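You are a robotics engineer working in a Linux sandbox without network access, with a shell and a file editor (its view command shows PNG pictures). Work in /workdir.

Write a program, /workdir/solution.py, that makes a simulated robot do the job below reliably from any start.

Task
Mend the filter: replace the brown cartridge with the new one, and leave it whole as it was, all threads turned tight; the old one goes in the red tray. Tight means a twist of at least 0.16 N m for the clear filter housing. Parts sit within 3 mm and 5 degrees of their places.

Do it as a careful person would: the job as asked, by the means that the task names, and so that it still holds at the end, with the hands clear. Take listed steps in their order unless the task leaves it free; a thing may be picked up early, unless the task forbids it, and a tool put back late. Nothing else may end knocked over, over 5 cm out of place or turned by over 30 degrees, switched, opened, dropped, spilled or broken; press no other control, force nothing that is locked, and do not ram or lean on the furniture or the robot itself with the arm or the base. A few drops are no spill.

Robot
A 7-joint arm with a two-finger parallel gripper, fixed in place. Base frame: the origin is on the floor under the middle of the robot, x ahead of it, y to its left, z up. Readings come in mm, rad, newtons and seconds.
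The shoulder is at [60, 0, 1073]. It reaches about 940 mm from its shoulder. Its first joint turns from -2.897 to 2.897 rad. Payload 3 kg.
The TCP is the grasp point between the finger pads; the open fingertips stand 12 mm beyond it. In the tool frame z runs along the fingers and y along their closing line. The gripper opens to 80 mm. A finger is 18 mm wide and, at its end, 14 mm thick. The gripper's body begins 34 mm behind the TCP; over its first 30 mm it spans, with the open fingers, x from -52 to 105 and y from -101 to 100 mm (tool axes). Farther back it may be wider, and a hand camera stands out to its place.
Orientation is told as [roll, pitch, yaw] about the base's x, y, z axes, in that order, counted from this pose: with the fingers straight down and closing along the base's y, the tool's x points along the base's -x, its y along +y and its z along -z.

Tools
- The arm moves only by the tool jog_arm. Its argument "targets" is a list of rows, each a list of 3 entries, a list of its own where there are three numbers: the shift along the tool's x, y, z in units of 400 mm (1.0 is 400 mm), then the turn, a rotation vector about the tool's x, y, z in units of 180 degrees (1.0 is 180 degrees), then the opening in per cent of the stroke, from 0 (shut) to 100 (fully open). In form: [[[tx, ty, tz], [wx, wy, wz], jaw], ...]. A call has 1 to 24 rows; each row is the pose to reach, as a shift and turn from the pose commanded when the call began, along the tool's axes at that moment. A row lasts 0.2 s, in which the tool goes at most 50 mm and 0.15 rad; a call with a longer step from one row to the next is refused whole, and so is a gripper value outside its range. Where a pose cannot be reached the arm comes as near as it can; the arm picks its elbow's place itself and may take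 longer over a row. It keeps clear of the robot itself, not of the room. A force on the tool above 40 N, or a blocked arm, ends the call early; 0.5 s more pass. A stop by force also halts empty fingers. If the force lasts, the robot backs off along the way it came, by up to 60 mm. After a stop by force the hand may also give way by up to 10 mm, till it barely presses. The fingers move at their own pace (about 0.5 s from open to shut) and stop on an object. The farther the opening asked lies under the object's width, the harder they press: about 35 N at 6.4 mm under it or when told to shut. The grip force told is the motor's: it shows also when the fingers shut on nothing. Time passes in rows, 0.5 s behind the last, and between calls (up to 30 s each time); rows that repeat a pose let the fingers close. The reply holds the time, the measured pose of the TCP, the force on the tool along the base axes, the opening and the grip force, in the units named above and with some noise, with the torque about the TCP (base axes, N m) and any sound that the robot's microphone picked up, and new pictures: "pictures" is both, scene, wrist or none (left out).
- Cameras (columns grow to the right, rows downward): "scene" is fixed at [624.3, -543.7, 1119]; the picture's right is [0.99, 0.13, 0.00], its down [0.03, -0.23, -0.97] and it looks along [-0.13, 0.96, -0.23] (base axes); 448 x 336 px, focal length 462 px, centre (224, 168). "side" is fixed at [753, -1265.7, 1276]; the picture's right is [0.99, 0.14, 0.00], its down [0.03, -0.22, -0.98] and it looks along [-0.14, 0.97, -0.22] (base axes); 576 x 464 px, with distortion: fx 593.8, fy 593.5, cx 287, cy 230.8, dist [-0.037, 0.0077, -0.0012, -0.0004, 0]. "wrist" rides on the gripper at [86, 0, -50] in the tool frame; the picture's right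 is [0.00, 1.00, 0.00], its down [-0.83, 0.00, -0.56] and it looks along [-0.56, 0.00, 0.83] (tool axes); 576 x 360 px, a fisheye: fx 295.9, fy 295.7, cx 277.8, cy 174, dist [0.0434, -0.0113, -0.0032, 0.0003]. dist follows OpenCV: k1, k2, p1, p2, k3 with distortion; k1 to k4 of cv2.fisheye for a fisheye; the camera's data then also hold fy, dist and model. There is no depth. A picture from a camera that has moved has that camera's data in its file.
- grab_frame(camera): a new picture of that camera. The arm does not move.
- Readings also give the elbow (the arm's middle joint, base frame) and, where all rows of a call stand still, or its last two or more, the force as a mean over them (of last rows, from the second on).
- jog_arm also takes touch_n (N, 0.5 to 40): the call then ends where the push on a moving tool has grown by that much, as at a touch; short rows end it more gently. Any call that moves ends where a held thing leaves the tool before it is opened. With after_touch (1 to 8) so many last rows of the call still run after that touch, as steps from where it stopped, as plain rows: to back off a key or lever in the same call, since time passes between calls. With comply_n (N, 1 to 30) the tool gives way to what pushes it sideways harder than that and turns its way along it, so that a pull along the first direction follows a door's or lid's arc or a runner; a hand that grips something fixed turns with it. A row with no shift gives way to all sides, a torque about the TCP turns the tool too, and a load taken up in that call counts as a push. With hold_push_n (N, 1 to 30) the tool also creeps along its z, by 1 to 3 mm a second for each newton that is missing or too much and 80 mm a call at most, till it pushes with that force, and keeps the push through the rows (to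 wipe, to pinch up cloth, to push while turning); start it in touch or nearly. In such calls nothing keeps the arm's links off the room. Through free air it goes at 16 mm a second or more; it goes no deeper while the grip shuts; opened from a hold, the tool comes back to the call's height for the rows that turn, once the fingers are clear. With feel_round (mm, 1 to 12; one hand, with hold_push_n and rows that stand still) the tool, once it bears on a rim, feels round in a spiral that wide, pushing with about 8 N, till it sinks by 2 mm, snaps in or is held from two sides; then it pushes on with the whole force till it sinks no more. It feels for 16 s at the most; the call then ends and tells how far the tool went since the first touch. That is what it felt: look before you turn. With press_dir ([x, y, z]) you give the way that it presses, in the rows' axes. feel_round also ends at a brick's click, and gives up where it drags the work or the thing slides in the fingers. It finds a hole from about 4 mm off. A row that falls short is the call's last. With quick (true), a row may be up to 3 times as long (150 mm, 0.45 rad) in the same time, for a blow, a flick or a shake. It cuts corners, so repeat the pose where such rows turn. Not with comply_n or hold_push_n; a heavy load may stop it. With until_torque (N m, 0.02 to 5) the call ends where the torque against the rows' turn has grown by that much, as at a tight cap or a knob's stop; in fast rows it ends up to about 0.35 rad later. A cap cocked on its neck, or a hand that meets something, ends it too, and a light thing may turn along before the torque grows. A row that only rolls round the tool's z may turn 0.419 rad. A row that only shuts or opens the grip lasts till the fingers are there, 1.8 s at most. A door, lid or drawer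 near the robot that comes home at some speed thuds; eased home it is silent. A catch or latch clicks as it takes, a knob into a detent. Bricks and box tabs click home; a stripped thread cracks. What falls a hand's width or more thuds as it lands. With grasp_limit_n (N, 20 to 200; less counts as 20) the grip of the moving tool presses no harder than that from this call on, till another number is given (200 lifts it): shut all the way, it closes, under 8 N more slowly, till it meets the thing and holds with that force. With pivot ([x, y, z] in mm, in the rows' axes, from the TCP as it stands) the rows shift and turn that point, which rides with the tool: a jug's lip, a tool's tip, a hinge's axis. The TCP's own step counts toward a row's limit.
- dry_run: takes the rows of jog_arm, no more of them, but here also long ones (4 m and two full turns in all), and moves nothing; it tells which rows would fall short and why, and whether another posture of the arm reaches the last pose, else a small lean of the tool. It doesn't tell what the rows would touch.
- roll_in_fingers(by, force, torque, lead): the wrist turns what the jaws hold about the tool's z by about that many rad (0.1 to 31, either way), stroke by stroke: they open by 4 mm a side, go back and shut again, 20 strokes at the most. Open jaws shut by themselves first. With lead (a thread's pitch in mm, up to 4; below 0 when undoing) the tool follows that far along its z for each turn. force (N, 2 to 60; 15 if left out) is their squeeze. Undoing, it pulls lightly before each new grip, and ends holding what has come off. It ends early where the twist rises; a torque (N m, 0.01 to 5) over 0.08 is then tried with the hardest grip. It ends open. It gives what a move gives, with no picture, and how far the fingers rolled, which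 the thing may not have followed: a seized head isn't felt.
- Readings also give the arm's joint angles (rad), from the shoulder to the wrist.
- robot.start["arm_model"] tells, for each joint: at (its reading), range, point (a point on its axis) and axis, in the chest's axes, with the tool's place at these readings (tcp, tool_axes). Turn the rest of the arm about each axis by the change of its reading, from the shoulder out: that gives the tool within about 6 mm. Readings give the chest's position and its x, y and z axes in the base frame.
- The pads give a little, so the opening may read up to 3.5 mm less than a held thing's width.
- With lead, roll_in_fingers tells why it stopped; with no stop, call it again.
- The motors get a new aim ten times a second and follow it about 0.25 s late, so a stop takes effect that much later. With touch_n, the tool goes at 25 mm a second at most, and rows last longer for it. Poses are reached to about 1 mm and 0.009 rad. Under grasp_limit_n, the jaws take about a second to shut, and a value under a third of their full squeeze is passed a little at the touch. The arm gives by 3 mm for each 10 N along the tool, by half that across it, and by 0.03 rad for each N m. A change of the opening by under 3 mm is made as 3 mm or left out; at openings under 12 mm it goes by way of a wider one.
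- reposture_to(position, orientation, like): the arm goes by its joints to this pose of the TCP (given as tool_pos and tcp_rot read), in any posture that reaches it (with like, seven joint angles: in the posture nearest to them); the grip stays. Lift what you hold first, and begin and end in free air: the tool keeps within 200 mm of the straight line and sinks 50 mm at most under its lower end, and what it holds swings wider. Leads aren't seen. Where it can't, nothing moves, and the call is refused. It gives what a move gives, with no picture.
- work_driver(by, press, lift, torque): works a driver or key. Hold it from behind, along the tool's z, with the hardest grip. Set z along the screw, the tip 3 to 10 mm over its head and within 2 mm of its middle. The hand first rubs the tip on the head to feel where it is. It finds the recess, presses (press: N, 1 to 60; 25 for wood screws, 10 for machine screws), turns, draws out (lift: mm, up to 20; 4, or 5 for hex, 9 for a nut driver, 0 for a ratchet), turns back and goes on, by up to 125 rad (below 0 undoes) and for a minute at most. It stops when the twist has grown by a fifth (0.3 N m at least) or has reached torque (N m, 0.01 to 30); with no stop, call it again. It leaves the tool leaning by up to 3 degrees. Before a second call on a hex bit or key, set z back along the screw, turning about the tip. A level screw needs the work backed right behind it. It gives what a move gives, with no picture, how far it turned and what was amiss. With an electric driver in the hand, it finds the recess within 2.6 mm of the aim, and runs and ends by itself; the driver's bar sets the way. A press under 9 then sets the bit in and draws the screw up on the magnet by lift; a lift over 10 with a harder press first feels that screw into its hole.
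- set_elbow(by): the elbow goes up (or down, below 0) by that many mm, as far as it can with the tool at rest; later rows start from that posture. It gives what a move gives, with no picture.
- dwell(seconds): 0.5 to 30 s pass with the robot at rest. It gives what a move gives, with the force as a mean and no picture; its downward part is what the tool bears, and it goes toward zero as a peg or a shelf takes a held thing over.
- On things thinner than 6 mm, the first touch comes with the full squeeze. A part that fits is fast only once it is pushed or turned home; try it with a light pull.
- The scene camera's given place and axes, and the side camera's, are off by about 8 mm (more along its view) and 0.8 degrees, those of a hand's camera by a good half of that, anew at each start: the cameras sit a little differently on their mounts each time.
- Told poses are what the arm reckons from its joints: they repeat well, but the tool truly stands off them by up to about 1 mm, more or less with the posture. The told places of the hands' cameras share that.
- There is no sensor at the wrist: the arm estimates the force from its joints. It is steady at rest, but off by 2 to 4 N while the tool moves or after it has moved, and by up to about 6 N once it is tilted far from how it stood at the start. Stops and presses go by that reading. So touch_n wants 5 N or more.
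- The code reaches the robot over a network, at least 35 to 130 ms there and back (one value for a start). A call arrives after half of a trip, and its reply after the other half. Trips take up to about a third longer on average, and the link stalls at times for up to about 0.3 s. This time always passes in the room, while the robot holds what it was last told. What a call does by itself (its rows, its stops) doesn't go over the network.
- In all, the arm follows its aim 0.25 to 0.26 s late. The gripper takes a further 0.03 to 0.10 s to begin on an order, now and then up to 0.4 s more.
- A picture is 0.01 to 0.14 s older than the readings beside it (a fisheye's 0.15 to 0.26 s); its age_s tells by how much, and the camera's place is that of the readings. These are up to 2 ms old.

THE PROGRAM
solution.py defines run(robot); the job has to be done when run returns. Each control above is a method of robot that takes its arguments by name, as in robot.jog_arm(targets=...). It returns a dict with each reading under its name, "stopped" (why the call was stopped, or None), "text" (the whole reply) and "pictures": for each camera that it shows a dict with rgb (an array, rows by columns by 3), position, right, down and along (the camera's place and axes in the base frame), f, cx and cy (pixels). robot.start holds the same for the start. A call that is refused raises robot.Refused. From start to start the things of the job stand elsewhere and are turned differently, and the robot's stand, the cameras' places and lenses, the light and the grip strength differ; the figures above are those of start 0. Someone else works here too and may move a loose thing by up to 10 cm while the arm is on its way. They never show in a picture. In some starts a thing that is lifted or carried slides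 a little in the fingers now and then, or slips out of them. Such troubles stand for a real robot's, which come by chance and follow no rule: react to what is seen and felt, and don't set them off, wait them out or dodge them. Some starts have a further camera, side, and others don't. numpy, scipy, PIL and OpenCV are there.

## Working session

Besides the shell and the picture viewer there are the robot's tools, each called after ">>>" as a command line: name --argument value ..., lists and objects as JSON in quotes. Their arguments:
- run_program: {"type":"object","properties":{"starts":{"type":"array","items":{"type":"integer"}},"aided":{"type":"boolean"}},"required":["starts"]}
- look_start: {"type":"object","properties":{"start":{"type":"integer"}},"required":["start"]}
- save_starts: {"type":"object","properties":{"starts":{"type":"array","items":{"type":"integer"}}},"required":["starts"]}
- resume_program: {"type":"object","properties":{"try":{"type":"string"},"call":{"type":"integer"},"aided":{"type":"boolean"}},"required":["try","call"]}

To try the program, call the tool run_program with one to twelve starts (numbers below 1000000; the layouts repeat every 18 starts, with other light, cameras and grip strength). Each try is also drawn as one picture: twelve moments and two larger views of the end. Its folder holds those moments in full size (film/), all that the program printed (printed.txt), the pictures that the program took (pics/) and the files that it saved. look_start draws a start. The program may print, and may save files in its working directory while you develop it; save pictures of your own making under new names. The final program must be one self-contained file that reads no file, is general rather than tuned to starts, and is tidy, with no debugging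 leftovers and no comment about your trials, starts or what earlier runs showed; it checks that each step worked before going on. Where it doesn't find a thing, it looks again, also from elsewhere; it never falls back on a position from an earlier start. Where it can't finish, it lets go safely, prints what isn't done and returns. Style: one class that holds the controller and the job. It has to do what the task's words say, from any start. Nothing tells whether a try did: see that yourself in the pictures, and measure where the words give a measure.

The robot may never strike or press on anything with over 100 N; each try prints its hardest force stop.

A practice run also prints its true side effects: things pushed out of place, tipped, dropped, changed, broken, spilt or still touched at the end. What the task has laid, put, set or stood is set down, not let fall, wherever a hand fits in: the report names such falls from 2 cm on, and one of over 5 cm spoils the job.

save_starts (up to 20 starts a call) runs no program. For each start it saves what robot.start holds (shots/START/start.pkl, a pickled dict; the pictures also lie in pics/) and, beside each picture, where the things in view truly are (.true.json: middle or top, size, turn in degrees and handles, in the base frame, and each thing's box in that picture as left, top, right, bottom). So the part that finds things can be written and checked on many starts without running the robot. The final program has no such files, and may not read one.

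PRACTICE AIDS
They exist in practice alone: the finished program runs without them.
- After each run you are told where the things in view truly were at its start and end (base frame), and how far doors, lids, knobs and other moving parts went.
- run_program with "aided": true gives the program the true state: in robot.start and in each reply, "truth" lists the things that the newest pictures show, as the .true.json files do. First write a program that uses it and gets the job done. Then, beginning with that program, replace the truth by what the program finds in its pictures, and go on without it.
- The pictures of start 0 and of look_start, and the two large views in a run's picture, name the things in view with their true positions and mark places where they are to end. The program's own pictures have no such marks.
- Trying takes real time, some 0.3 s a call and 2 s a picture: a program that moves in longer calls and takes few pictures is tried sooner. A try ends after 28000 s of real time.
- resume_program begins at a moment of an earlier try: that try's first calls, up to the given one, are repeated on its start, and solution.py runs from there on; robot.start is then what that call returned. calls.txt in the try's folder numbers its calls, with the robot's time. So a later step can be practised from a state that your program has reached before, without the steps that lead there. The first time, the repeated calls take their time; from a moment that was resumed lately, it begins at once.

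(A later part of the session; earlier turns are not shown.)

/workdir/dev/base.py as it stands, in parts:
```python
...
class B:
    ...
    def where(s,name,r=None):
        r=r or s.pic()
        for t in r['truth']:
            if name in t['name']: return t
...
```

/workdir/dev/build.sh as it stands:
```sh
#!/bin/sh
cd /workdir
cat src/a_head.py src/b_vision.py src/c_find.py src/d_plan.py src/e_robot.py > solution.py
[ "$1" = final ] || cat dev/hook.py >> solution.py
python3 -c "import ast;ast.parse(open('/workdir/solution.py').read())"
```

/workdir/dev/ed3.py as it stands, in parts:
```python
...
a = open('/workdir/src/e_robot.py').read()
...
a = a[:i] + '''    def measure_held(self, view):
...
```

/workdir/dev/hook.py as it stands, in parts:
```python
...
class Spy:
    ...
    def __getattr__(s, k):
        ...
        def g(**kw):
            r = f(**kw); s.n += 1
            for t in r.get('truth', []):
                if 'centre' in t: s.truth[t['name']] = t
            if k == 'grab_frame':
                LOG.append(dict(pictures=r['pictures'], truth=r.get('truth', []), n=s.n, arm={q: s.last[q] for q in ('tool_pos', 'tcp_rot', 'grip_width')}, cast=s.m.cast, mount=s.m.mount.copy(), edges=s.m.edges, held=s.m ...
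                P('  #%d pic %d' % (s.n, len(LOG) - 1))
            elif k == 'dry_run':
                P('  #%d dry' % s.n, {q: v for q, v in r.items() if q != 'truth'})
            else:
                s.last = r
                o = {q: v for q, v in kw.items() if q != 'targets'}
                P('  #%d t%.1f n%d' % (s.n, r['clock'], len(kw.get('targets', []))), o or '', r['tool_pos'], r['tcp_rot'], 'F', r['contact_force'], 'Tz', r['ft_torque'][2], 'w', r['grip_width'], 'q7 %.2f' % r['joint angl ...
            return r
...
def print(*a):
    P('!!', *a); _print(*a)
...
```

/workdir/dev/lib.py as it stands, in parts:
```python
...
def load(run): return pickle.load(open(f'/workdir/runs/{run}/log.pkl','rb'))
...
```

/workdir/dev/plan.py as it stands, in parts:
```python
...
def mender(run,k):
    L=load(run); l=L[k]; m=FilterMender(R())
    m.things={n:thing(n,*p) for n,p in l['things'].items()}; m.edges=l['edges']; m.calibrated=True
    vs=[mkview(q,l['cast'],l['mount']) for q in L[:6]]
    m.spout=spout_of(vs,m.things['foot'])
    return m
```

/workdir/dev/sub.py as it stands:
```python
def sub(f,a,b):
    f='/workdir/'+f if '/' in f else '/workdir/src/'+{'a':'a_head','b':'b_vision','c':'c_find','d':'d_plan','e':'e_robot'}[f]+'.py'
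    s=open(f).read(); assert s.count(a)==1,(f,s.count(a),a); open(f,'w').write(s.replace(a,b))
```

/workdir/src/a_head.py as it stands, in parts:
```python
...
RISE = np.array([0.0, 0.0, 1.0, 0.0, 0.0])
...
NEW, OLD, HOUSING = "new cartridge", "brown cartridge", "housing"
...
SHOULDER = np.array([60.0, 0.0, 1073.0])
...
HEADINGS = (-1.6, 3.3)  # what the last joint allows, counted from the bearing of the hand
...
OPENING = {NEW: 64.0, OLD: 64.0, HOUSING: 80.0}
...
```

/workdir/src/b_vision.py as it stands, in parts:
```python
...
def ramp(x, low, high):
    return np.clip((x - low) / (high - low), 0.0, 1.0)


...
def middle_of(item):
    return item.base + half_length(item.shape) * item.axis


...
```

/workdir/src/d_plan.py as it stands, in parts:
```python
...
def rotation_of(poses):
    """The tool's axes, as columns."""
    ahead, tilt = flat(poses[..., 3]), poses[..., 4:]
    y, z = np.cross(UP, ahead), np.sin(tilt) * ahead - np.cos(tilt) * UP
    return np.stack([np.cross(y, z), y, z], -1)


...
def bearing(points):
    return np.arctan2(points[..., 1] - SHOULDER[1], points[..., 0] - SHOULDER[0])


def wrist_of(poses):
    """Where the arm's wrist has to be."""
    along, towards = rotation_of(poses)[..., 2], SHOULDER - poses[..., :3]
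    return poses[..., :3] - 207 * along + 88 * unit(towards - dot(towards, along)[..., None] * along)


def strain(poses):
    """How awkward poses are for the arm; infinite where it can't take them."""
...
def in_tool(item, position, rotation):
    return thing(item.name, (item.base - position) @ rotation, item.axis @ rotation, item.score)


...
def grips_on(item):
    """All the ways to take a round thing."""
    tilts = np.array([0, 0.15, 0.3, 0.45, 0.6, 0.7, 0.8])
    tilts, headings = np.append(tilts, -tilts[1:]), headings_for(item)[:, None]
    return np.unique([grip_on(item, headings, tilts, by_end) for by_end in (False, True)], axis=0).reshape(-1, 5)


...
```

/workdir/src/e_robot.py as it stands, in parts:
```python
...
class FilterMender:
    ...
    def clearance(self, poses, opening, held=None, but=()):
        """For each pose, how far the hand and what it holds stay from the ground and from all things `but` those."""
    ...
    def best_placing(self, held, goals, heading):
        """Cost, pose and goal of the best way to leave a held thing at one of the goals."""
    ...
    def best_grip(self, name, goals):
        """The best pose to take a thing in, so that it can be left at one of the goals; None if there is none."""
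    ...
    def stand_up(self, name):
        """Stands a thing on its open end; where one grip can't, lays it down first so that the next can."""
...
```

View /workdir/runs/027_start150/film.png

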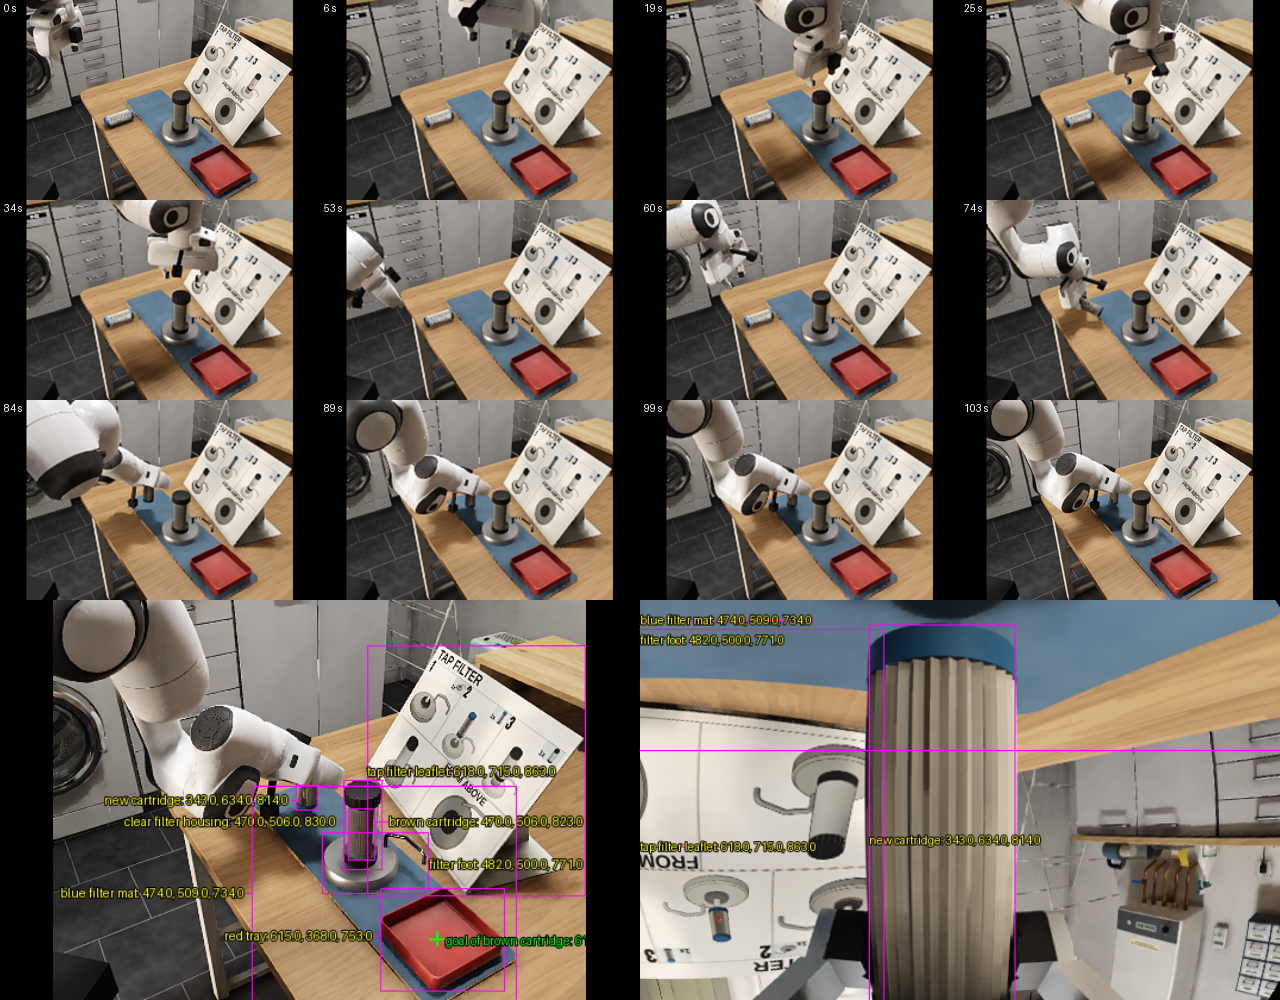

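```bash
cd /workdir && python3 -c "
import pickle,pprint
s=pickle.load(open('shots/6/start.pkl','rb'))
pprint.pprint(s['arm_model'],width=200)
print([k for k in s])
print(s['joint angles'],s['elbow'], s['chest position'] if 'chest position' in s else '')
"; ls dev; python3 - <<'E'
import pickle,glob
for i in range(0,36):
    s=pickle.load(open(f'/workdir/shots/{i}/start.pkl','rb'))
    print(i, s['tool_pos'], s.get('chest position'), s['arm_model']['joints'][1]['point'] if 'joints' in s['arm_model'] else '')
E
```

```text
{'at': [1.07268, -0.22637, 0.46792, 2.18445, 0.111, 1.16274, 1.4851],
 'axis': [[0.0, 0.0, 1.0], [-0.8785, 0.4778, 0.0], [-0.1072, -0.1972, 0.9745], [-0.994, 0.0402, -0.1012], [0.0775, 0.9143, -0.3975], [-0.9964, 0.0847, 0.0005], [-0.0005, -0.0007, -1.0]],
 'point': [[60.0, 0.0, 0.0], [60.0, 0.0, 0.0], [26.1, -62.3, 307.9], [27.7, 18.5, 324.5], [51.1, 402.9, 247.1], [51.1, 402.9, 247.1], [58.5, 490.5, 140.0]],
 'range': [[-2.86234, 2.86234], [-1.72788, 1.72788], [-2.86234, 2.86234], [0.10472, 3.03687], [-2.86234, 2.86234], [-0.57596, 3.12414], [-3.64774, 2.07694]],
 'slides': [False, False, False, False, False, False, False],
 'tcp': [58.5, 490.4, 40.0],
 'tool_axes': [[-1.0, -0.001, 0.0005], [-0.001, 1.0, -0.0007], [-0.0005, -0.0007, -1.0]]}
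['stopped', 'text', 'clock', 'tool_pos', 'tcp_rot', 'contact_force', 'ft_torque', 'grip_width', 'grasp_force', 'joint angles', 'elbow', 'chest position', 'chest axes', 'pictures', 'arm_model']
[1.073, -0.227, 0.468, 2.185, 0.112, 1.162, 1.485] [28.0, 18.9, 1397.0] [0.2, 0.1, 1073.1]
appr.py
base.py
build.sh
c.png
cam.py
e1.py
e10.py
e11.py
e12.py
e13.py
e2.py
e3.py
e4.py
e5.py
e6.py
e7.py
e8.py
e9.py
ed1.py
ed2.py
ed3.py
ends.py
exp1.py
fault.py
fp.py
gb.py
held.pkl
heldset.py
hook.py
ih1.txt
inhand.py
lib.py
m.png
m1.png
m_hou.png
m_new.png
m_scene0.png
m_scene1.png
m_wrist0.png
m_wrist1.png
mat2.py
matchk.py
mont.py
moves.py
park.py
plan.py
show.py
slips.py
stats.py
sub.py
t1.py
t2.py
t3.pkl
t3.py
t4.pkl
t4.py
t5.py
t6.pkl
t6.py
t7.py
t8.py
t9.py
truth.json
z1.py
0 [417.6, -76.3, 1118.7] [-0.1, -0.0, 1073.0] 
1 [398.2, 276.9, 1020.0] [0.1, -0.0, 1073.0] 
2 [175.0, 429.1, 1026.0] [-0.1, 0.1, 1073.0] 
3 [85.4, 473.6, 1074.8] [0.1, 0.0, 1073.1] 
4 [166.1, 481.9, 1096.1] [-0.1, -0.0, 1072.9] 
5 [366.0, 319.2, 1102.4] [0.2, 0.1, 1073.0] 
6 [58.4, 490.4, 1113.1] [0.2, 0.1, 1073.1] 
7 [517.9, -1.9, 1077.0] [0.1, -0.0, 1073.0] 
8 [417.4, 336.3, 1051.2] [-0.0, 0.1, 1073.0] 
9 [110.6, 436.6, 1099.1] [0.0, 0.0, 1073.1] 
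10 [480.8, 62.0, 1027.4] [0.1, -0.0, 1073.1] 
11 [388.5, 133.0, 1104.1] [0.0, 0.1, 1073.0] 
12 [167.9, 494.6, 1053.1] [0.0, -0.0, 1073.0] 
13 [324.2, 456.9, 1076.6] [-0.1, -0.1, 1073.2] 
14 [410.5, 2.2, 1036.2] [-0.1, -0.0, 1072.9] 
15 [477.1, -89.1, 1034.0] [0.1, 0.0, 1073.1] 
16 [148.8, 382.1, 1053.1] [-0.1, 0.2, 1073.0] 
17 [213.7, 325.8, 1044.5] [-0.0, -0.0, 1072.9] 
18 [416.4, 280.9, 1073.9] [-0.2, 0.1, 1073.0] 
19 [87.4, 376.9, 1060.1] [0.0, 0.1, 1073.0] 
20 [427.5, 139.6, 1031.9] [-0.0, -0.0, 1073.0] 
21 [449.0, -35.3, 1028.6] [0.2, -0.1, 1073.0] 
22 [269.4, 460.7, 1061.4] [-0.0, -0.1, 1073.0] 
23 [431.9, 242.3, 1064.4] [-0.1, 0.0, 1073.0] 
24 [401.5, 21.9, 1103.6] [-0.1, -0.2, 1073.0] 
25 [388.5, 133.3, 1106.5] [0.1, 0.0, 1073.0] 
26 [118.1, 501.5, 1089.9] [-0.1, -0.1, 1073.2] 
27 [159.2, 492.2, 1106.2] [-0.1, 0.1, 1073.1] 
28 [433.2, 219.3, 1043.9] [0.1, 0.1, 1072.9] 
29 [218.3, 368.8, 1095.0] [-0.0, 0.1, 1072.9] 
30 [389.4, 164.5, 1059.1] [-0.1, 0.1, 1073.0] 
31 [416.8, 314.3, 1063.1] [-0.0, -0.1, 1072.9] 
32 [486.5, 44.3, 1056.3] [0.0, 0.1, 1073.0] 
33 [479.5, 237.7, 1111.8] [0.1, -0.0, 1072.9] 
34 [432.5, 301.5, 1086.0] [-0.1, -0.1, 1073.1] 
35 [459.7, 88.7, 1031.9] [0.1, -0.0, 1072.9] 
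```

```bash
cd /workdir/dev && cat plan.py && python3 - <<'E'
from sub import sub
sub('d', '''    inward = np.maximum(-poses[..., 4] * np.cos(twist), 0)
    possible = (stretch < STRETCH) & (twist > HEADINGS[0]) & (twist < HEADINGS[1]) & (abs(poses[..., 4]) < 1.05)
    cost = 1.5 * ramp(stretch, STRETCH - 23, STRETCH) + abs(poses[..., 4]) + 2 * inward + 0.05 * abs(twist)
    return np.where(possible, cost, np.inf)
''', '''    tilt, outward = abs(poses[..., 4]), poses[..., 4] * np.cos(twist)
    at_wrist = np.arccos(np.minimum((stretch ** 2 + FOREARM ** 2 - UPPER_ARM ** 2) / (2 * stretch * FOREARM), 1))
    bend = np.arccos((SHOULDER[2] - wrist[..., 2]) / stretch) - at_wrist - outward
    slack = np.hypot(np.maximum(bend - LEAST_BEND, 0), tilt * np.sin(twist))
    possible = (stretch < STRETCH) & (twist > HEADINGS[0]) & (twist < HEADINGS[1]) & (tilt < 1.05) & (slack > 0.15)
    cost = 1.5 * ramp(stretch, STRETCH - 23, STRETCH) + 3 * ramp(slack, 0.7, 0.15) ** 2 + 0.05 * abs(twist)
    return np.where(possible, cost + tilt + 2 * np.maximum(-outward, 0), np.inf)
''')
sub('a', '''STRETCH = 703.0  # how far the wrist may be from the shoulder
''', '''UPPER_ARM, FOREARM = 326.6, 392.8
STRETCH = 703.0  # how far the wrist may be from the shoulder
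LEAST_BEND = -0.3  # of the hand against the forearm, with the elbow up
''')
E
sed -i "s/'q7 %.2f' % r\['joint angles'\]\[6\]/'q', np.array(r['joint angles']), 'elb', np.round(r['elbow'])/" hook.py && grep -n "elb" hook.py | cut -c1-100
```

```text
from lib import *
for f in ('d_plan','e_robot'): exec(compile(open(f'/workdir/src/{f}.py').read(),f,'exec'))
class R: start={'tool_pos':[417,0,1118],'tcp_rot':[0,0,0],'joint angles':[0]*7,'grip_width':80}
def mender(run,k):
    L=load(run); l=L[k]; m=FilterMender(R())
    m.things={n:thing(n,*p) for n,p in l['things'].items()}; m.edges=l['edges']; m.calibrated=True
    vs=[mkview(q,l['cast'],l['mount']) for q in L[:6]]
    m.spout=spout_of(vs,m.things['foot'])
    return m
27:                P('  #%d t%.1f n%d' % (s.n, r['clock'], len(kw.get('targets', []))), o or '', r['
```

```bash
cd /workdir/dev && cat > p2.py <<'E'
from plan import *
import sys
def slack(p):
    w=wrist_of(p); s=np.linalg.norm(w-SHOULDER); tw=p[3]-bearing(w)
    aw=np.arccos(min((s*s+FOREARM**2-UPPER_ARM**2)/(2*s*FOREARM),1))
    b=np.arccos((SHOULDER[2]-w[2])/s)-aw-p[4]*np.cos(tw)-0.21
    return 'stretch %.0f twist %.2f bend %.2f aside %.2f strain %.2f'%(s,tw,b,p[4]*np.sin(tw),strain(p))
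class Stop(Exception): pass
for run,k in [a.split(':') for a in sys.argv[1:]]:
    m=mender(run,int(k)); it=m.things[NEW]
    print(run, middle_of(it), it.axis)
    def bring(name,goals,support=None):
        g=m.best_grip(name,goals)
        if g is None: print('  none'); return False
        print('  grip',g,slack(g))
        held=in_tool(m.things[name],g[:3],rotation_of(g))
        c,p,goal=m.best_placing(held,goals,g[3])
        print('  place',p,slack(p),'goal',middle_of(goal),goal.axis,'cost %.2f'%c)
        m.things[name]=goal; return True
    m.bring=bring
    try:
        for _ in range(3):
            if m.things[NEW].axis[2]<0.97: m.stand_up(NEW)
    except Setback as e: print(e)
E
python3 p2.py 027_start150:7 027_start153:7 027_start139:7 027_start140:7 027_start171:16; grep -n "note.*new" ../runs/027_start171/trace.txt | head -20 | cut -c1-150
```

```text
027_start150 [236.35 517.18 751.33] [-0.71 -0.7   0.03]
  grip [213.97 495.03 755.15   3.92  -0.8 ] stretch 383 twist 2.63 bend -0.74 aside -0.39 strain 1.88
  place [306.44 676.86 821.28   2.48   0.74] stretch 611 twist 1.43 bend 0.59 aside 0.74 strain 0.82 goal [304.08 678.71 789.71] [0. 0. 1.] cost 1.85
027_start153 [515.36 670.14 749.31] [ 0.7   0.71 -0.01]
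  none
  grip [493.27 647.69 752.64   0.79   0.15] stretch 674 twist -0.19 bend 0.70 aside -0.03 strain 0.16
  place [413.   629.58 760.99   3.33   0.16] stretch 663 twist 2.30 bend 0.96 aside 0.12 strain 0.49 goal [382.01 623.75 757.99] [-0.98 -0.19  0.  ] cost 3.85
  grip [351.05 617.92 760.99   3.33  -0.8 ] stretch 555 twist 2.06 bend 0.05 aside -0.71 strain 0.90
  place [419.14 622.87 820.99   0.29   0.77] stretch 558 twist -0.86 bend 0.01 aside -0.58 strain 0.81 goal [422.01 623.75 789.49] [0. 0. 1.] cost 1.21
027_start139 [359.25 556.73 750.07] [-0.79 -0.61  0.02]
  grip [334.39 537.38 753.66   3.8   -0.8 ] stretch 458 twist 2.69 bend -0.60 aside -0.35 strain 2.13
  place [463.15 601.89 821.56   1.98   0.75] stretch 586 twist 1.15 bend 0.30 aside 0.69 strain 0.81 goal [461.94 604.63 790.  ] [0. 0. 1.] cost 1.98
027_start140 [545.79 140.78 750.45] [-1.   -0.03  0.02]
  grip [514.3  139.98 754.1    3.17  -0.7 ] stretch 348 twist 2.89 bend -0.85 aside -0.17 strain 3.60
  place [683.67 150.78 821.56   0.99   0.85] stretch 481 twist 0.87 bend -0.21 aside 0.65 strain 0.89 goal [685.31 153.29 790.  ] [0. 0. 1.] cost 1.75
027_start171 [551.34 682.35 750.38] [-0.23  0.97  0.02]
  none
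  none
the new cartridge lies where the hand can't take it
34:   note True p5 new cartridge [512.55 670.36 750.38] [0.7  0.72 0.  ] 0.79 true [514.0, 671.0, 750.0] tilt 90 yaw -45.0
40:   note True p6 new cartridge [512.73 670.38 749.65] [ 0.7   0.71 -0.01] 0.80 true [514.0, 671.0, 750.0] tilt 90 yaw -45.0
47:   note True p7 new cartridge [512.73 670.49 751.93] [0.7  0.71 0.01] 0.81 true [514.0, 671.0, 750.0] tilt 90 yaw -45.0
70:   note True p10 new cartridge [496.18 672.62 753.59] [ 0.7   0.71 -0.08] 0.77 true [498.0, 673.0, 754.0] tilt 95 yaw -37.0
75:   note True p11 new cartridge [496.12 672.44 753.17] [ 0.7   0.71 -0.1 ] 0.72 true [498.0, 673.0, 754.0] tilt 95 yaw -37.0
82:   note True p12 new cartridge [496.37 672.6  754.21] [ 0.7   0.71 -0.1 ] 0.81 true [498.0, 673.0, 754.0] tilt 95 yaw -37.0
105:   note True p15 new cartridge [551.34 682.35 750.38] [-0.23  0.97  0.02] 0.78 true [552.0, 683.0, 750.0] tilt 90 yaw -167.0
111:   note True p16 new cartridge [550.68 682.29 749.23] [-0.22  0.98 -0.01] 0.79 true [552.0, 683.0, 750.0] tilt 90 yaw -167.0
130:   note True p19 new cartridge [551.64 683.07 749.06] [-0.22  0.98  0.02] 0.71 true [552.0, 683.0, 750.0] tilt 90 yaw -167.0
147:   note True p22 new cartridge [551.19 681.98 750.01] [-0.22  0.97  0.01] 0.71 true [552.0, 683.0, 750.0] tilt 90 yaw -167.0
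164:   note True p25 new cartridge [551.26 681.7  750.44] [-0.22  0.97  0.01] 0.73 true [552.0, 683.0, 750.0] tilt 90 yaw -167.0
181:   note True p28 new cartridge [551.31 682.17 749.66] [-0.22  0.97  0.02] 0.70 true [552.0, 683.0, 750.0] tilt 90 yaw -167.0
```

```bash
cd /workdir && dev/build.sh && echo ok
```

```text
ok
```

>>> run_program --starts '[150,168,140,157,135]' --aided true

```text
start 150: the program ran to its end; ended at 415 s after 240 calls; force stops 0; side effects: none; picture: runs/028_start150/film.png
truly, at the start (base frame, mm): new cartridge middle [240.0, 521.0, 750.0], turned -45.0 degrees; clear filter housing middle [470.0, 506.0, 830.0], turned -45.0 degrees; brown cartridge middle [470.0, 506.0, 823.0], turned -45.0 degrees; red tray top [615.0, 368.0, 742.0], turned -45.0 degrees; filter foot middle [482.0, 500.0, 771.0], turned -45.0 degrees
truly, at the end (base frame, mm): new cartridge middle [465.0, 506.0, 823.0], turned -40.0 degrees; clear filter housing middle [465.0, 505.0, 830.0], turned 7.0 degrees; brown cartridge middle [614.0, 368.0, 793.0], turned -45.0 degrees; red tray top [615.0, 367.0, 742.0], turned -45.0 degrees; filter foot middle [477.0, 500.0, 771.0], turned -43.0 degrees; blue filter mat middle [473.0, 509.0, 734.0], turned -45.0 degrees
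The filter is mended.
END t=415 calls=240 pics=31 cpu=15

start 168: the program ran to its end; ended at 410 s after 241 calls; force stops 0; side effects: none; picture: runs/028_start168/film.png
truly, at the start (base frame, mm): new cartridge middle [240.0, 521.0, 750.0], turned -45.0 degrees; clear filter housing middle [470.0, 506.0, 830.0], turned -45.0 degrees; brown cartridge middle [470.0, 506.0, 823.0], turned -45.0 degrees; red tray top [615.0, 368.0, 742.0], turned -45.0 degrees
truly, at the end (base frame, mm): new cartridge middle [469.0, 505.0, 823.0], turned -41.0 degrees; clear filter housing middle [469.0, 505.0, 830.0], turned 6.0 degrees; brown cartridge middle [615.0, 368.0, 793.0], turned -48.0 degrees; red tray top [615.0, 367.0, 742.0], turned -45.0 degrees; filter foot middle [481.0, 499.0, 771.0], turned -45.0 degrees; blue filter mat middle [473.0, 509.0, 734.0], turned -45.0 degrees
The filter is mended.
END t=410 calls=241 pics=31 cpu=16

start 140: the program ran to its end; ended at 402 s after 238 calls; force stops 0; side effects: none; picture: runs/028_start140/film.png
truly, at the start (base frame, mm): new cartridge middle [548.0, 141.0, 750.0], turned -89.0 degrees; clear filter housing middle [690.0, -75.0, 830.0], turned -90.0 degrees; brown cartridge middle [690.0, -75.0, 823.0], turned -90.0 degrees; red tray top [695.0, -275.0, 742.0], turned -90.0 degrees; red tray middle [695.0, -275.0, 753.0], turned -90.0 degrees; filter foot middle [694.0, -88.0, 771.0], turned -90.0 degrees
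truly, at the end (base frame, mm): new cartridge middle [690.0, -75.0, 823.0], turned -135.0 degrees; clear filter housing middle [690.0, -75.0, 830.0], turned -69.0 degrees; brown cartridge middle [693.0, -276.0, 793.0], turned -92.0 degrees; red tray top [695.0, -275.0, 742.0], turned -90.0 degrees; filter foot middle [694.0, -88.0, 771.0], turned -90.0 degrees; blue filter mat middle [695.0, -75.0, 734.0], turned -90.0 degrees
truly, parts that move: pizza box lid flap turns from 90 (shut) to 0 (open) degrees: 0 at the start, 0 to 0 on the way, 0 at the end
The filter is mended.
END t=402 calls=238 pics=31 cpu=16

start 157: the program ran to its end; ended at 411 s after 239 calls; force stops 0; side effects: none; picture: runs/028_start157/film.png
truly, at the start (base frame, mm): new cartridge middle [359.0, 557.0, 750.0], turned 128.0 degrees; clear filter housing middle [647.0, 470.0, 830.0], turned -45.0 degrees; brown cartridge middle [647.0, 470.0, 823.0], turned -45.0 degrees; red tray top [792.0, 332.0, 742.0], turned -45.0 degrees
truly, at the end (base frame, mm): new cartridge middle [647.0, 470.0, 823.0], turned 90.0 degrees; clear filter housing middle [647.0, 470.0, 830.0], turned 3.0 degrees; brown cartridge middle [792.0, 332.0, 793.0], turned -45.0 degrees; red tray top [792.0, 332.0, 742.0], turned -45.0 degrees; filter foot middle [659.0, 464.0, 771.0], turned -46.0 degrees; blue filter mat middle [651.0, 473.0, 734.0], turned -45.0 degrees
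The filter is mended.
END t=411 calls=239 pics=31 cpu=15

start 135: the program ran to its end; ended at 442 s after 258 calls; force stops 0; side effects: none; picture: runs/028_start135/film.png
truly, at the start (base frame, mm): new cartridge middle [514.0, 671.0, 750.0], turned -45.0 degrees; clear filter housing middle [506.0, 470.0, 830.0], turned -45.0 degrees; brown cartridge middle [506.0, 470.0, 823.0], turned -45.0 degrees; red tray top [651.0, 332.0, 742.0], turned -45.0 degrees
truly, at the end (base frame, mm): new cartridge middle [505.0, 467.0, 823.0], turned -93.0 degrees; clear filter housing middle [504.0, 468.0, 830.0], turned 31.0 degrees; brown cartridge middle [650.0, 333.0, 793.0], turned -48.0 degrees; red tray top [651.0, 332.0, 742.0], turned -45.0 degrees; filter foot middle [516.0, 461.0, 771.0], turned -49.0 degrees; blue filter mat middle [509.0, 474.0, 734.0], turned -45.0 degrees
The filter is mended.
END t=442 calls=258 pics=34 cpu=17
```

```bash
cd /workdir && for s in 150 140 157; do echo == $s; sed -n '/^> stand_up/,/^> take_h/p' runs/028_start$s/trace.txt | grep "^  #.* t" | sed -e 's/F \[[^]]*\]//' | cut -c1-200; done; sed -n '/^> take_h/,$p' runs/028_start150/trace.txt | sed -e 's/ q \[.*\]//' | cut -c1-150 | head -60
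```

```text
== 150
  #28 t59.2 n22  [195.1, 476.2, 933.0] [-0.002, 0.422, 2.992]  Tz -0.14 w 63.8 q [ 1.38  0.07  0.01  2.39 -0.63  0.78 -1.13] elb [  79.  103. 1382.]  
  #29 t62.5 n14  [215.9, 497.2, 807.9] [-0.002, 0.799, -2.363]  Tz 0.03 w 63.8 q [ 1.36  0.4  -0.06  2.34 -2.29  0.47 -0.39] elb [ 107.  193. 1332.]  
  #30 t63.3 n1  [216.0, 497.1, 808.0] [-0.002, 0.798, -2.365]  Tz 0.02 w 63.8 q [ 1.36  0.4  -0.06  2.34 -2.29  0.47 -0.39] elb [ 107.  193. 1332.]  
  #32 t64.4 n2  [216.1, 497.2, 794.6] [-0.002, 0.799, -2.365]  Tz 0.06 w 63.8 q [ 1.35  0.44 -0.05  2.33 -2.32  0.49 -0.36] elb [ 109.  202. 1325.]  
  #33 t67.0 n10 {'touch_n': 9} [216.5, 497.0, 755.1] [-0.002, 0.799, -2.363]  Tz -0.22 w 63.8 q [ 1.33  0.55 -0.02  2.29 -2.38  0.54 -0.28] elb [ 117.  228. 1300.]  
  #34 t68.3 n3  [216.5, 496.9, 755.1] [-0.002, 0.799, -2.365]  Tz -0.21 w 38.6 q [ 1.33  0.55 -0.02  2.29 -2.38  0.54 -0.28] elb [ 117.  228. 1300.]  
  #35 t73.5 n22  [240.0, 544.5, 826.6] [-0.003, 0.394, -2.745]  Tz -0.26 w 38.6 q [ 1.2   0.45  0.04  2.21 -0.98  0.37 -1.41] elb [ 133.  197. 1323.]  
  #36 t78.6 n22  [302.0, 666.9, 850.7] [-0.002, -0.668, 2.55]  Tz 0.34 w 38.6 q [ 0.63  0.87  0.59  1.61  0.34  0.75 -1.77] elb [ 264.  205. 1225.]  
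  #37 t80.0 n4  [306.7, 676.3, 846.7] [0.005, -0.749, 2.473]  Tz 0.47 w 38.6 q [ 0.59  0.92  0.63  1.59  0.41  0.71 -1.79] elb [ 274.  203. 1213.]  
  #38 t80.8 n1  [306.7, 676.3, 846.8] [0.005, -0.749, 2.473]  Tz 0.47 w 38.6 q [ 0.59  0.92  0.63  1.59  0.41  0.71 -1.79] elb [ 274.  203. 1213.]  
  #40 t82.0 n2  [306.8, 676.4, 847.6] [0.005, -0.749, 2.473]  Tz 0.43 w 38.6 q [ 0.59  0.91  0.63  1.59  0.41  0.71 -1.79] elb [ 274.  203. 1213.]  
  #41 t83.8 n6 {'touch_n': 7} [306.4, 675.9, 829.3] [-0.002, -0.756, 2.478]  Tz 0.53 w 38.6 q [ 0.61  0.94  0.61  1.58  0.44  0.69 -1.83] elb [ 275.  208. 1204.]  
  #42 t85.8 n22 {'touch_n': 6} [306.9, 676.4, 823.3] [-0.002, -0.756, 2.478]  Tz 0.49 w 38.6 q [ 0.61  0.95  0.61  1.57  0.43  0.69 -1.83] elb [ 276.  210. 1200.] stopped in row 7: the force on the to
  #43 t87.6 n3  [306.9, 676.4, 823.3] [-0.002, -0.756, 2.478]  Tz 0.48 w 63.8 q [ 0.61  0.95  0.61  1.57  0.43  0.69 -1.83] elb [ 276.  209. 1200.]  
  #44 t89.0 n4  [306.6, 676.3, 878.1] [-0.002, -0.756, 2.478]  Tz 0.27 w 63.8 q [ 0.59  0.85  0.63  1.61  0.44  0.74 -1.78] elb [ 267.  196. 1231.]  
  #45 t89.8 n1  [306.5, 676.4, 878.0] [-0.002, -0.756, 2.478]  Tz 0.29 w 63.8 q [ 0.59  0.85  0.63  1.61  0.44  0.74 -1.78] elb [ 268.  196. 1231.]  
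== 140
  #28 t57.6 n22  [481.7, 153.6, 933.7] [0.002, 0.269, 1.82]  Tz 0.04 w 63.9 q [ 0.73 -0.04 -0.31  2.51 -0.41  0.77 -1.1 ] elb [ 125.   24. 1392.]  
  #29 t61.6 n17  [515.8, 140.3, 809.0] [0.0, 0.703, -3.131]  Tz -0.02 w 63.9 q [ 0.56  0.35 -0.25  2.4  -2.67  0.3  -0.16] elb [ 226.   79. 1343.]  
  #30 t62.3 n1  [515.9, 140.4, 809.2] [0.0, 0.703, -3.131]  Tz 0.0 w 63.9 q [ 0.56  0.35 -0.25  2.4  -2.67  0.3  -0.16] elb [ 226.   79. 1343.]  
  #32 t63.4 n2  [514.2, 139.8, 794.1] [-0.002, 0.703, -3.129]  Tz 0.08 w 63.9 q [ 0.54  0.38 -0.23  2.4  -2.7   0.33 -0.12] elb [ 235.   84. 1336.]  
  #33 t65.7 n9 {'touch_n': 9} [514.5, 139.5, 754.5] [0.0, 0.703, -3.131]  Tz -0.11 w 63.9 q [ 0.51  0.5  -0.17  2.36 -2.74  0.4  -0.05] elb [ 261.   95. 1313.]  
  #34 t67.0 n3  [514.2, 139.2, 754.7] [0.005, 0.697, -3.126]  Tz -0.11 w 38.4 q [ 0.51  0.49 -0.18  2.36 -2.73  0.39 -0.06] elb [ 260.   95. 1313.]  
  #35 t72.5 n22  [554.6, 142.5, 826.5] [0.002, 0.32, 2.639]  Tz -0.13 w 38.4 q [ 0.5   0.34 -0.25  2.42 -0.74  0.21 -1.66] elb [ 229.   68. 1344.]  
  #36 t77.5 n22  [650.2, 149.4, 850.3] [0.002, -0.579, 1.402]  Tz -0.02 w 38.4 q [-0.18  0.51  0.36  2.07  0.78  0.55 -1.94] elb [ 283.  -10. 1311.]  
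  #37 t79.4 n7  [681.8, 151.4, 847.8] [0.002, -0.88, 0.991]  Tz -0.01 w 38.4 q [-0.36  0.62  0.59  2.02  1.53  0.35 -2.38] elb [ 301.  -42. 1289.]  
  #38 t80.2 n1  [681.8, 151.5, 847.5] [0.002, -0.88, 0.991]  Tz -0.02 w 38.4 q [-0.36  0.63  0.59  2.02  1.53  0.35 -2.38] elb [ 301.  -42. 1289.]  
  #40 t81.3 n2  [682.1, 151.4, 847.3] [-0.003, -0.887, 0.997]  Tz -0.08 w 38.4 q [-0.37  0.63  0.6   2.02  1.54  0.35 -2.4 ] elb [ 302.  -44. 1288.]  
  #41 t83.1 n6 {'touch_n': 7} [682.2, 151.6, 829.9] [-0.003, -0.887, 0.997]  Tz 0.12 w 38.4 q [-0.36  0.67  0.59  2.    1.57  0.34 -2.45] elb [ 311.  -46. 1277.]  
  #42 t85.2 n22 {'touch_n': 6} [682.5, 151.3, 823.0] [-0.002, -0.886, 0.995]  Tz 0.22 w 38.4 q [-0.36  0.69  0.59  1.99  1.58  0.34 -2.47] elb [ 314.  -47. 1273.] stopped in row 8: the force on the to
  #43 t86.6 n3  [682.6, 151.3, 823.0] [-0.002, -0.886, 0.995]  Tz 0.21 w 64.3 q [-0.36  0.69  0.59  1.99  1.58  0.34 -2.46] elb [ 314.  -47. 1273.]  
  #44 t87.9 n4  [682.0, 151.0, 877.9] [-0.002, -0.886, 0.995]  Tz 0.04 w 64.3 q [-0.37  0.55  0.59  2.05  1.5   0.38 -2.3 ] elb [ 285.  -37. 1307.]  
  #45 t88.7 n1  [682.0, 150.8, 877.9] [-0.002, -0.886, 0.995]  Tz 0.03 w 64.3 q [-0.37  0.55  0.59  2.05  1.5   0.38 -2.31] elb [ 285.  -38. 1307.]  
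== 157
  #28 t59.3 n22  [308.4, 517.5, 933.7] [0.005, 0.423, 2.874]  Tz 0.03 w 63.9 q [ 1.4   0.26 -0.19  2.13 -0.54  0.79 -1.27] elb [ 103.  155. 1357.]  
  #29 t62.6 n14  [331.8, 535.8, 809.8] [0.001, 0.801, -2.48]  Tz -0.03 w 63.9 q [ 1.35  0.56 -0.26  2.06 -2.24  0.29 -0.44] elb [ 132.  226. 1298.]  
  #30 t63.4 n1  [331.8, 535.8, 810.1] [0.001, 0.801, -2.48]  Tz -0.09 w 63.9 q [ 1.35  0.56 -0.26  2.06 -2.24  0.29 -0.44] elb [ 132.  226. 1298.]  
  #32 t64.4 n2  [333.0, 536.6, 794.6] [0.001, 0.801, -2.48]  Tz -0.08 w 63.9 q [ 1.33  0.6  -0.24  2.04 -2.27  0.31 -0.41] elb [ 136.  233. 1288.]  
  #33 t67.0 n10 {'touch_n': 9} [331.8, 536.5, 754.4] [0.002, 0.801, -2.472]  Tz 0.0 w 63.9 q [ 1.3   0.69 -0.18  2.   -2.35  0.36 -0.33] elb [ 146.  250. 1264.]  
  #34 t68.3 n3  [331.8, 536.5, 754.5] [0.002, 0.801, -2.472]  Tz 0.0 w 38.8 q [ 1.3   0.69 -0.18  2.   -2.35  0.36 -0.33] elb [ 146.  250. 1264.]  
  #35 t73.4 n22  [364.9, 552.2, 827.2] [0.0, 0.408, -2.988]  Tz -0.03 w 38.8 q [ 1.11  0.56 -0.04  2.01 -0.79  0.44 -1.51] elb [ 167.  212. 1298.]  
  #36 t78.3 n22  [443.6, 590.4, 849.5] [0.002, -0.538, 2.042]  Tz 0.04 w 38.8 q [ 0.55  0.74  0.44  1.75  0.41  0.53 -1.53] elb [ 270.  170. 1256.]  
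  #37 t80.1 n6  [463.4, 600.7, 847.4] [-0.003, -0.763, 1.736]  Tz -0.05 w 38.8 q [ 0.39  0.83  0.65  1.79  0.74  0.22 -1.67] elb [ 298.  152. 1237.]  
  #38 t80.8 n1  [463.4, 600.7, 847.5] [-0.003, -0.761, 1.737]  Tz -0.05 w 38.8 q [ 0.39  0.83  0.65  1.79  0.74  0.22 -1.67] elb [ 298.  152. 1237.]  
  #40 t82.0 n2  [463.6, 600.6, 847.4] [0.0, -0.77, 1.733]  Tz -0.09 w 38.8 q [ 0.38  0.84  0.66  1.79  0.74  0.22 -1.68] elb [ 300.  151. 1236.]  
  #41 t83.8 n6 {'touch_n': 7} [463.1, 600.4, 830.0] [0.0, -0.77, 1.733]  Tz 0.02 w 38.8 q [ 0.38  0.88  0.67  1.78  0.74  0.19 -1.71] elb [ 306.  153. 1223.]  
  #42 t85.6 n22 {'touch_n': 6} [463.7, 601.1, 823.6] [0.0, -0.77, 1.733]  Tz 0.04 w 38.8 q [ 0.38  0.9   0.67  1.77  0.73  0.19 -1.71] elb [ 308.  154. 1219.] stopped in row 6: the force on the tool c
  #43 t87.0 n3  [463.7, 601.1, 823.7] [0.0, -0.77, 1.735]  Tz 0.03 w 63.6 q [ 0.38  0.9   0.67  1.77  0.73  0.19 -1.71] elb [ 308.  154. 1219.]  
  #44 t88.3 n4  [463.0, 599.9, 878.3] [0.0, -0.77, 1.735]  Tz -0.19 w 63.6 q [ 0.37  0.77  0.67  1.82  0.72  0.25 -1.63] elb [ 289.  144. 1255.]  
  #45 t89.0 n1  [463.0, 600.0, 878.2] [0.0, -0.769, 1.733]  Tz -0.2 w 63.6 q [ 0.37  0.77  0.67  1.82  0.72  0.25 -1.63] elb [ 290.  144. 1255.]  
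> take_housing_off cpu 11
> approach housing cpu 12
  #47 t96.3 n22  [454.0, 521.2, 934.3] [-0.003, -0.075, 0.136] F [1.2, -0.1, -1.0] Tz 0.09 w 79.8  
  #48 t98.1 n6  [468.9, 505.2, 941.5] [0.0, -0.004, -0.107] F [-0.8, 0.4, -0.9] Tz 0.06 w 79.8  
  #49 t98.9 n1  [468.9, 505.1, 941.4] [0.0, -0.004, -0.105] F [-0.8, 0.4, -0.9] Tz 0.05 w 79.8  
  #50 pic 10
   note True p10 housing [469.43 504.61 829.68] [0. 0. 1.] 0.87 true [470.0, 506.0, 830.0] tilt 0 yaw -45.0
  #51 t100.0 n2  [469.1, 504.3, 926.2] [0.0, -0.003, -0.113] F [0.4, -0.7, -0.2] Tz 0.19 w 79.8  
  #52 t102.6 n10 {'touch_n': 9} [469.2, 504.2, 886.4] [-0.003, 0.003, -0.113] F [-0.7, -0.2, -0.4] Tz 0.09 w 79.8  
  #53 t103.3 n1  [469.2, 504.3, 886.5] [-0.003, 0.003, -0.113] F [-0.5, -0.2, -0.4] Tz 0.09 w 79.8  
  #54 pic 11
   note True p11 housing [469.6  504.67 829.71] [0. 0. 1.] 0.90 true [470.0, 506.0, 830.0] tilt 0 yaw -45.0
  #55 t104.4 n2 {'touch_n': 9} [469.2, 504.3, 886.5] [-0.003, 0.003, -0.113] F [-0.6, -0.1, -0.4] Tz 0.09 w 79.8  
  #56 t105.4 n2  [469.2, 504.9, 885.8] [0.0, -0.005, -0.113] F [-0.1, -0.1, -0.2] Tz -0.09 w 79.8  
  #57 t106.8 n3  [469.4, 505.2, 885.9] [0.0, -0.005, -0.113] F [-0.1, 0.3, -0.3] Tz -0.1 w 57.4  
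  #58 t108.3 n12 {'touch_n': 7} [469.3, 505.2, 885.9] [0.0, -0.005, -0.113] F [-0.1, 0.3, -0.3] Tz -0.1 w 57.4 stopped in row 5: the force on the tool
  #59 t111.8 n15  [471.1, 506.0, 887.7] [0.0, 0.0, -2.384] F [7.4, 3.1, -2.5] Tz 0.08 w 57.4  
  #60 t113.3 n12 {'touch_n': 7} [471.0, 505.9, 887.7] [0.0, 0.002, -2.386] F [6.9, 2.6, -4.4] Tz 0.0 w 57.4 stopped in row 5: the force on the tool ch
  #61 t115.1 n3  [471.1, 506.0, 887.7] [0.0, 0.0, -2.384] F [0.9, 0.0, -0.3] Tz -0.03 w 80.1  
  #62 t117.9 n11  [470.0, 504.2, 887.9] [0.004, 0.0, -0.127] F [0.9, -0.3, -1.4] Tz 0.12 w 80.1  
  #63 t118.8 n2  [468.9, 504.1, 887.8] [0.004, 0.0, -0.113] F [0.2, -0.4, -0.9] Tz 0.06 w 80.1  
  #64 t120.2 n3  [468.8, 505.1, 888.1] [0.004, 0.0, -0.113] F [0.2, 0.1, -0.6] Tz 0.03 w 56.8  
  #65 t123.8 n15  [468.4, 506.6, 890.0] [0.002, 0.004, -2.38] F [3.1, 5.5, -7.3] Tz -0.02 w 56.8  
  #66 t125.3 n12 {'touch_n': 7} [468.3, 507.0, 889.8] [0.004, 0.004, -2.38] F [2.6, 4.6, -4.3] Tz 0.03 w 56.8 stopped in row 5: the force on the tool 
  #67 t127.1 n3  [468.3, 507.1, 889.9] [0.004, 0.002, -2.379] F [0.6, -0.5, 0.1] Tz -0.01 w 79.8  
  #68 t129.8 n11  [468.4, 504.9, 889.8] [0.004, 0.004, -0.129] F [1.3, 0.0, 0.2] Tz 0.05 w 79.8  
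  #69 t130.8 n2  [468.6, 505.4, 890.5] [0.003, 0.003, -0.105] F [1.0, -0.2, 0.3] Tz 0.09 w 79.8  
  #70 t132.2 n3  [468.7, 505.9, 890.6] [-0.005, 0.002, -0.105] F [1.4, 0.4, -0.2] Tz -0.05 w 57.4  
  #71 t135.8 n15  [466.4, 505.0, 892.4] [-0.004, 0.0, -2.381] F [-5.9, -3.5, -2.0] Tz 0.01 w 57.4  
  #72 t137.1 n12 {'touch_n': 7} [466.4, 505.0, 892.4] [-0.004, 0.0, -2.375] F [-3.9, -2.1, -1.2] Tz -0.04 w 57.4 stopped in row 4: the force on the to
  #73 t138.5 n3  [468.8, 505.8, 892.6] [0.003, -0.002, -2.388] F [-0.5, -0.7, -0.9] Tz 0.05 w 80.1  
  #74 t141.3 n11  [469.0, 505.8, 892.5] [0.0, 0.002, -0.118] F [0.3, 0.4, -1.3] Tz 0.12 w 80.1  
  #75 t142.3 n2  [467.6, 506.6, 891.5] [-0.002, 0.002, -0.103] F [0.7, 0.0, -1.0] Tz -0.02 w 80.1  
  #76 t143.6 n3  [467.8, 506.0, 891.4] [0.0, 0.002, -0.105] F [-1.7, -1.8, 0.2] Tz 0.03 w 57.7  
  #77 t147.2 n15  [467.8, 506.0, 893.2] [0.0, 0.0, -2.381] F [-3.4, -0.8, -3.9] Tz 0.07 w 57.7  
  #78 t148.3 n12 {'touch_n': 7} [467.8, 506.0, 893.2] [0.0, 0.0, -2.385] F [-1.3, -0.2, -0.8] Tz 0.13 w 57.7 stopped in row 3: the force on the tool c
  #79 t149.7 n3  [468.0, 506.3, 893.7] [0.002, 0.0, -2.385] F [-0.5, 0.8, 0.9] Tz 0.11 w 79.8  
  #80 t152.5 n11  [467.9, 506.6, 893.8] [-0.002, 0.0, -0.117] F [1.3, -0.5, -0.3] Tz -0.07 w 79.8  
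  #81 t153.5 n2  [467.9, 506.9, 893.5] [-0.002, 0.0, -0.108] F [1.4, 0.0, -0.4] Tz -0.1 w 79.8  
  #82 t154.9 n3  [468.1, 505.9, 893.3] [-0.004, 0.0, -0.108] F [1.6, -0.2, -0.5] Tz -0.14 w 57.7  
  #83 t158.5 n15  [468.1, 506.3, 896.5] [0.0, 0.003, -2.391] F [0.6, -0.1, -0.9] Tz 0.05 w 57.7  
  #84 t161.4 n12 {'touch_n': 7} [467.7, 506.3, 911.8] [0.0, 0.003, -2.393] F [0.6, -0.6, -2.1] Tz -0.03 w 57.7  
> carry cpu 12
  #85 t166.5 n22  [433.1, 577.7, 1017.3] [0.002, 0.002, -2.423] F [0.4, -0.9, -0.2] Tz -0.09 w 58.0  
  #86 t171.5 n22  [413.3, 618.8, 889.7] [0.004, -0.002, -2.448] F [-1.5, 0.6, -0.9] Tz 0.03 w 58.0  
  #87 t172.9 n4  [402.5, 638.7, 889.6] [-0.004, 0.0, -2.454] F [-0.5, -0.3, -0.9] Tz 0.12 w 58.0  
  #88 t173.6 n1  [402.9, 638.5, 889.7] [-0.004, 0.0, -2.454] F [-0.4, -0.3, -1.0] Tz 0.13 w 58.0  
  #89 pic 12
   held p12 housing [  0.3    0.58 125.65] [ 0. -0. -1.] -> [  0.3    0.58 125.65] [ 0. -0. -1.] [403.18 638.63 833.55] true [402.0, 639.0, 834.0] til
  #90 t174.8 n2  [403.8, 638.7, 890.0] [-0.004, 0.0, -2.454] F [-0.4, -0.4, -1.1] Tz 0.08 w 58.0  
  #91 t176.6 n6 {'touch_n': 7} [403.7, 639.2, 870.9] [0.005, -0.004, -2.454] F [0.3, -0.1, -1.1] Tz 0.07 w 58.0  
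  #92 t179.0 n22 {'touch_n': 6} [404.1, 638.8, 863.8] [0.003, -0.004, -2.454] F [0.0, -0.6, 0.1] Tz 0.01 w 58.0 stopped in row 9: the force on the too
   lowered 0.4
  #93 t180.3 n3  [404.1, 638.8, 863.8] [0.003, -0.004, -2.454] F [0.3, -0.2, -0.3] Tz 0.01 w 79.8  
  #94 t181.7 n4  [403.9, 638.4, 919.4] [-0.003, 0.0, -2.454] F [-1.0, -0.3, -0.9] Tz 0.05 w 79.8  
  #95 t182.5 n1  [403.6, 638.5, 919.1] [-0.003, 0.0, -2.454] F [-0.9, -0.2, -0.9] Tz 0.06 w 79.8  
  #96 pic 13
   note True p13 housing [402.44 636.63 807.46] [0. 0. 1.] 0.81 true [403.0, 638.0, 807.0] tilt 0 yaw 19.0
> bin_old cpu 13
> approach brown cartridge cpu 13
```

```bash
cd /workdir/dev && cat > p3.py <<'E'
from plan import *
import sys
import matplotlib; matplotlib.use('Agg'); import matplotlib.pyplot as plt
run,k=sys.argv[1],int(sys.argv[2]); name={'n':NEW,'o':OLD,'h':HOUSING}[sys.argv[3]]
m=mender(run,k); it=m.things[name]
g=grips_on(it); s=np.maximum(strain(g),strain(g+80*RISE)); ok=np.isfinite(s)
c=m.clearance(g[ok],OPENING[name],but=(name,))
for p,a,b in zip(g[ok],s[ok],c): print(p.round(2),round(a,2),round(b,1))
print({n:(i.base.round(),i.axis.round(2)) for n,i in m.things.items()})
E
python3 -c "import matplotlib" ; sed -i '/matplotlib/d' p3.py; python3 p3.py 027_start171 16 n
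```

```text
[558.49 651.68 752.7    1.8    0.45] 1.68 -40.1
[558.49 651.68 752.7    1.8    0.6 ] 1.26 -57.6
[558.49 651.68 752.7    1.8    0.7 ] 1.08 -57.4
[558.49 651.68 752.7    1.8    0.8 ] 0.98 -75.1
[556.58 659.89 752.88   1.8    0.45] 1.99 -38.5
[557.53 655.81 752.79   1.8    0.6 ] 1.41 -58.3
[558.49 651.68 752.7    1.8    0.7 ] 1.08 -57.4
[558.49 651.68 752.7    1.8    0.8 ] 0.98 -75.1
{'mat': (array([509., 474., 739.]), array([-0.71,  0.71,  0.  ])), 'foot': (array([505., 470., 739.]), array([0., 0., 1.])), 'brown cartridge': (array([504., 470., 773.]), array([0., 0., 1.])), 'housing': (array([505., 470., 761.]), array([0., 0., 1.])), 'leaflet': (array([713., 736., 863.]), array([ 0.78, -0.63,  0.  ])), 'tray': (array([649., 331., 769.]), array([0.7 , 0.71, 0.  ])), 'new cartridge': (array([563., 632., 749.]), array([-0.23,  0.97,  0.02]))}Traceback (most recent call last):
  File "<string>", line 1, in <module>
    import matplotlib
ModuleNotFoundError: No module named 'matplotlib'
```

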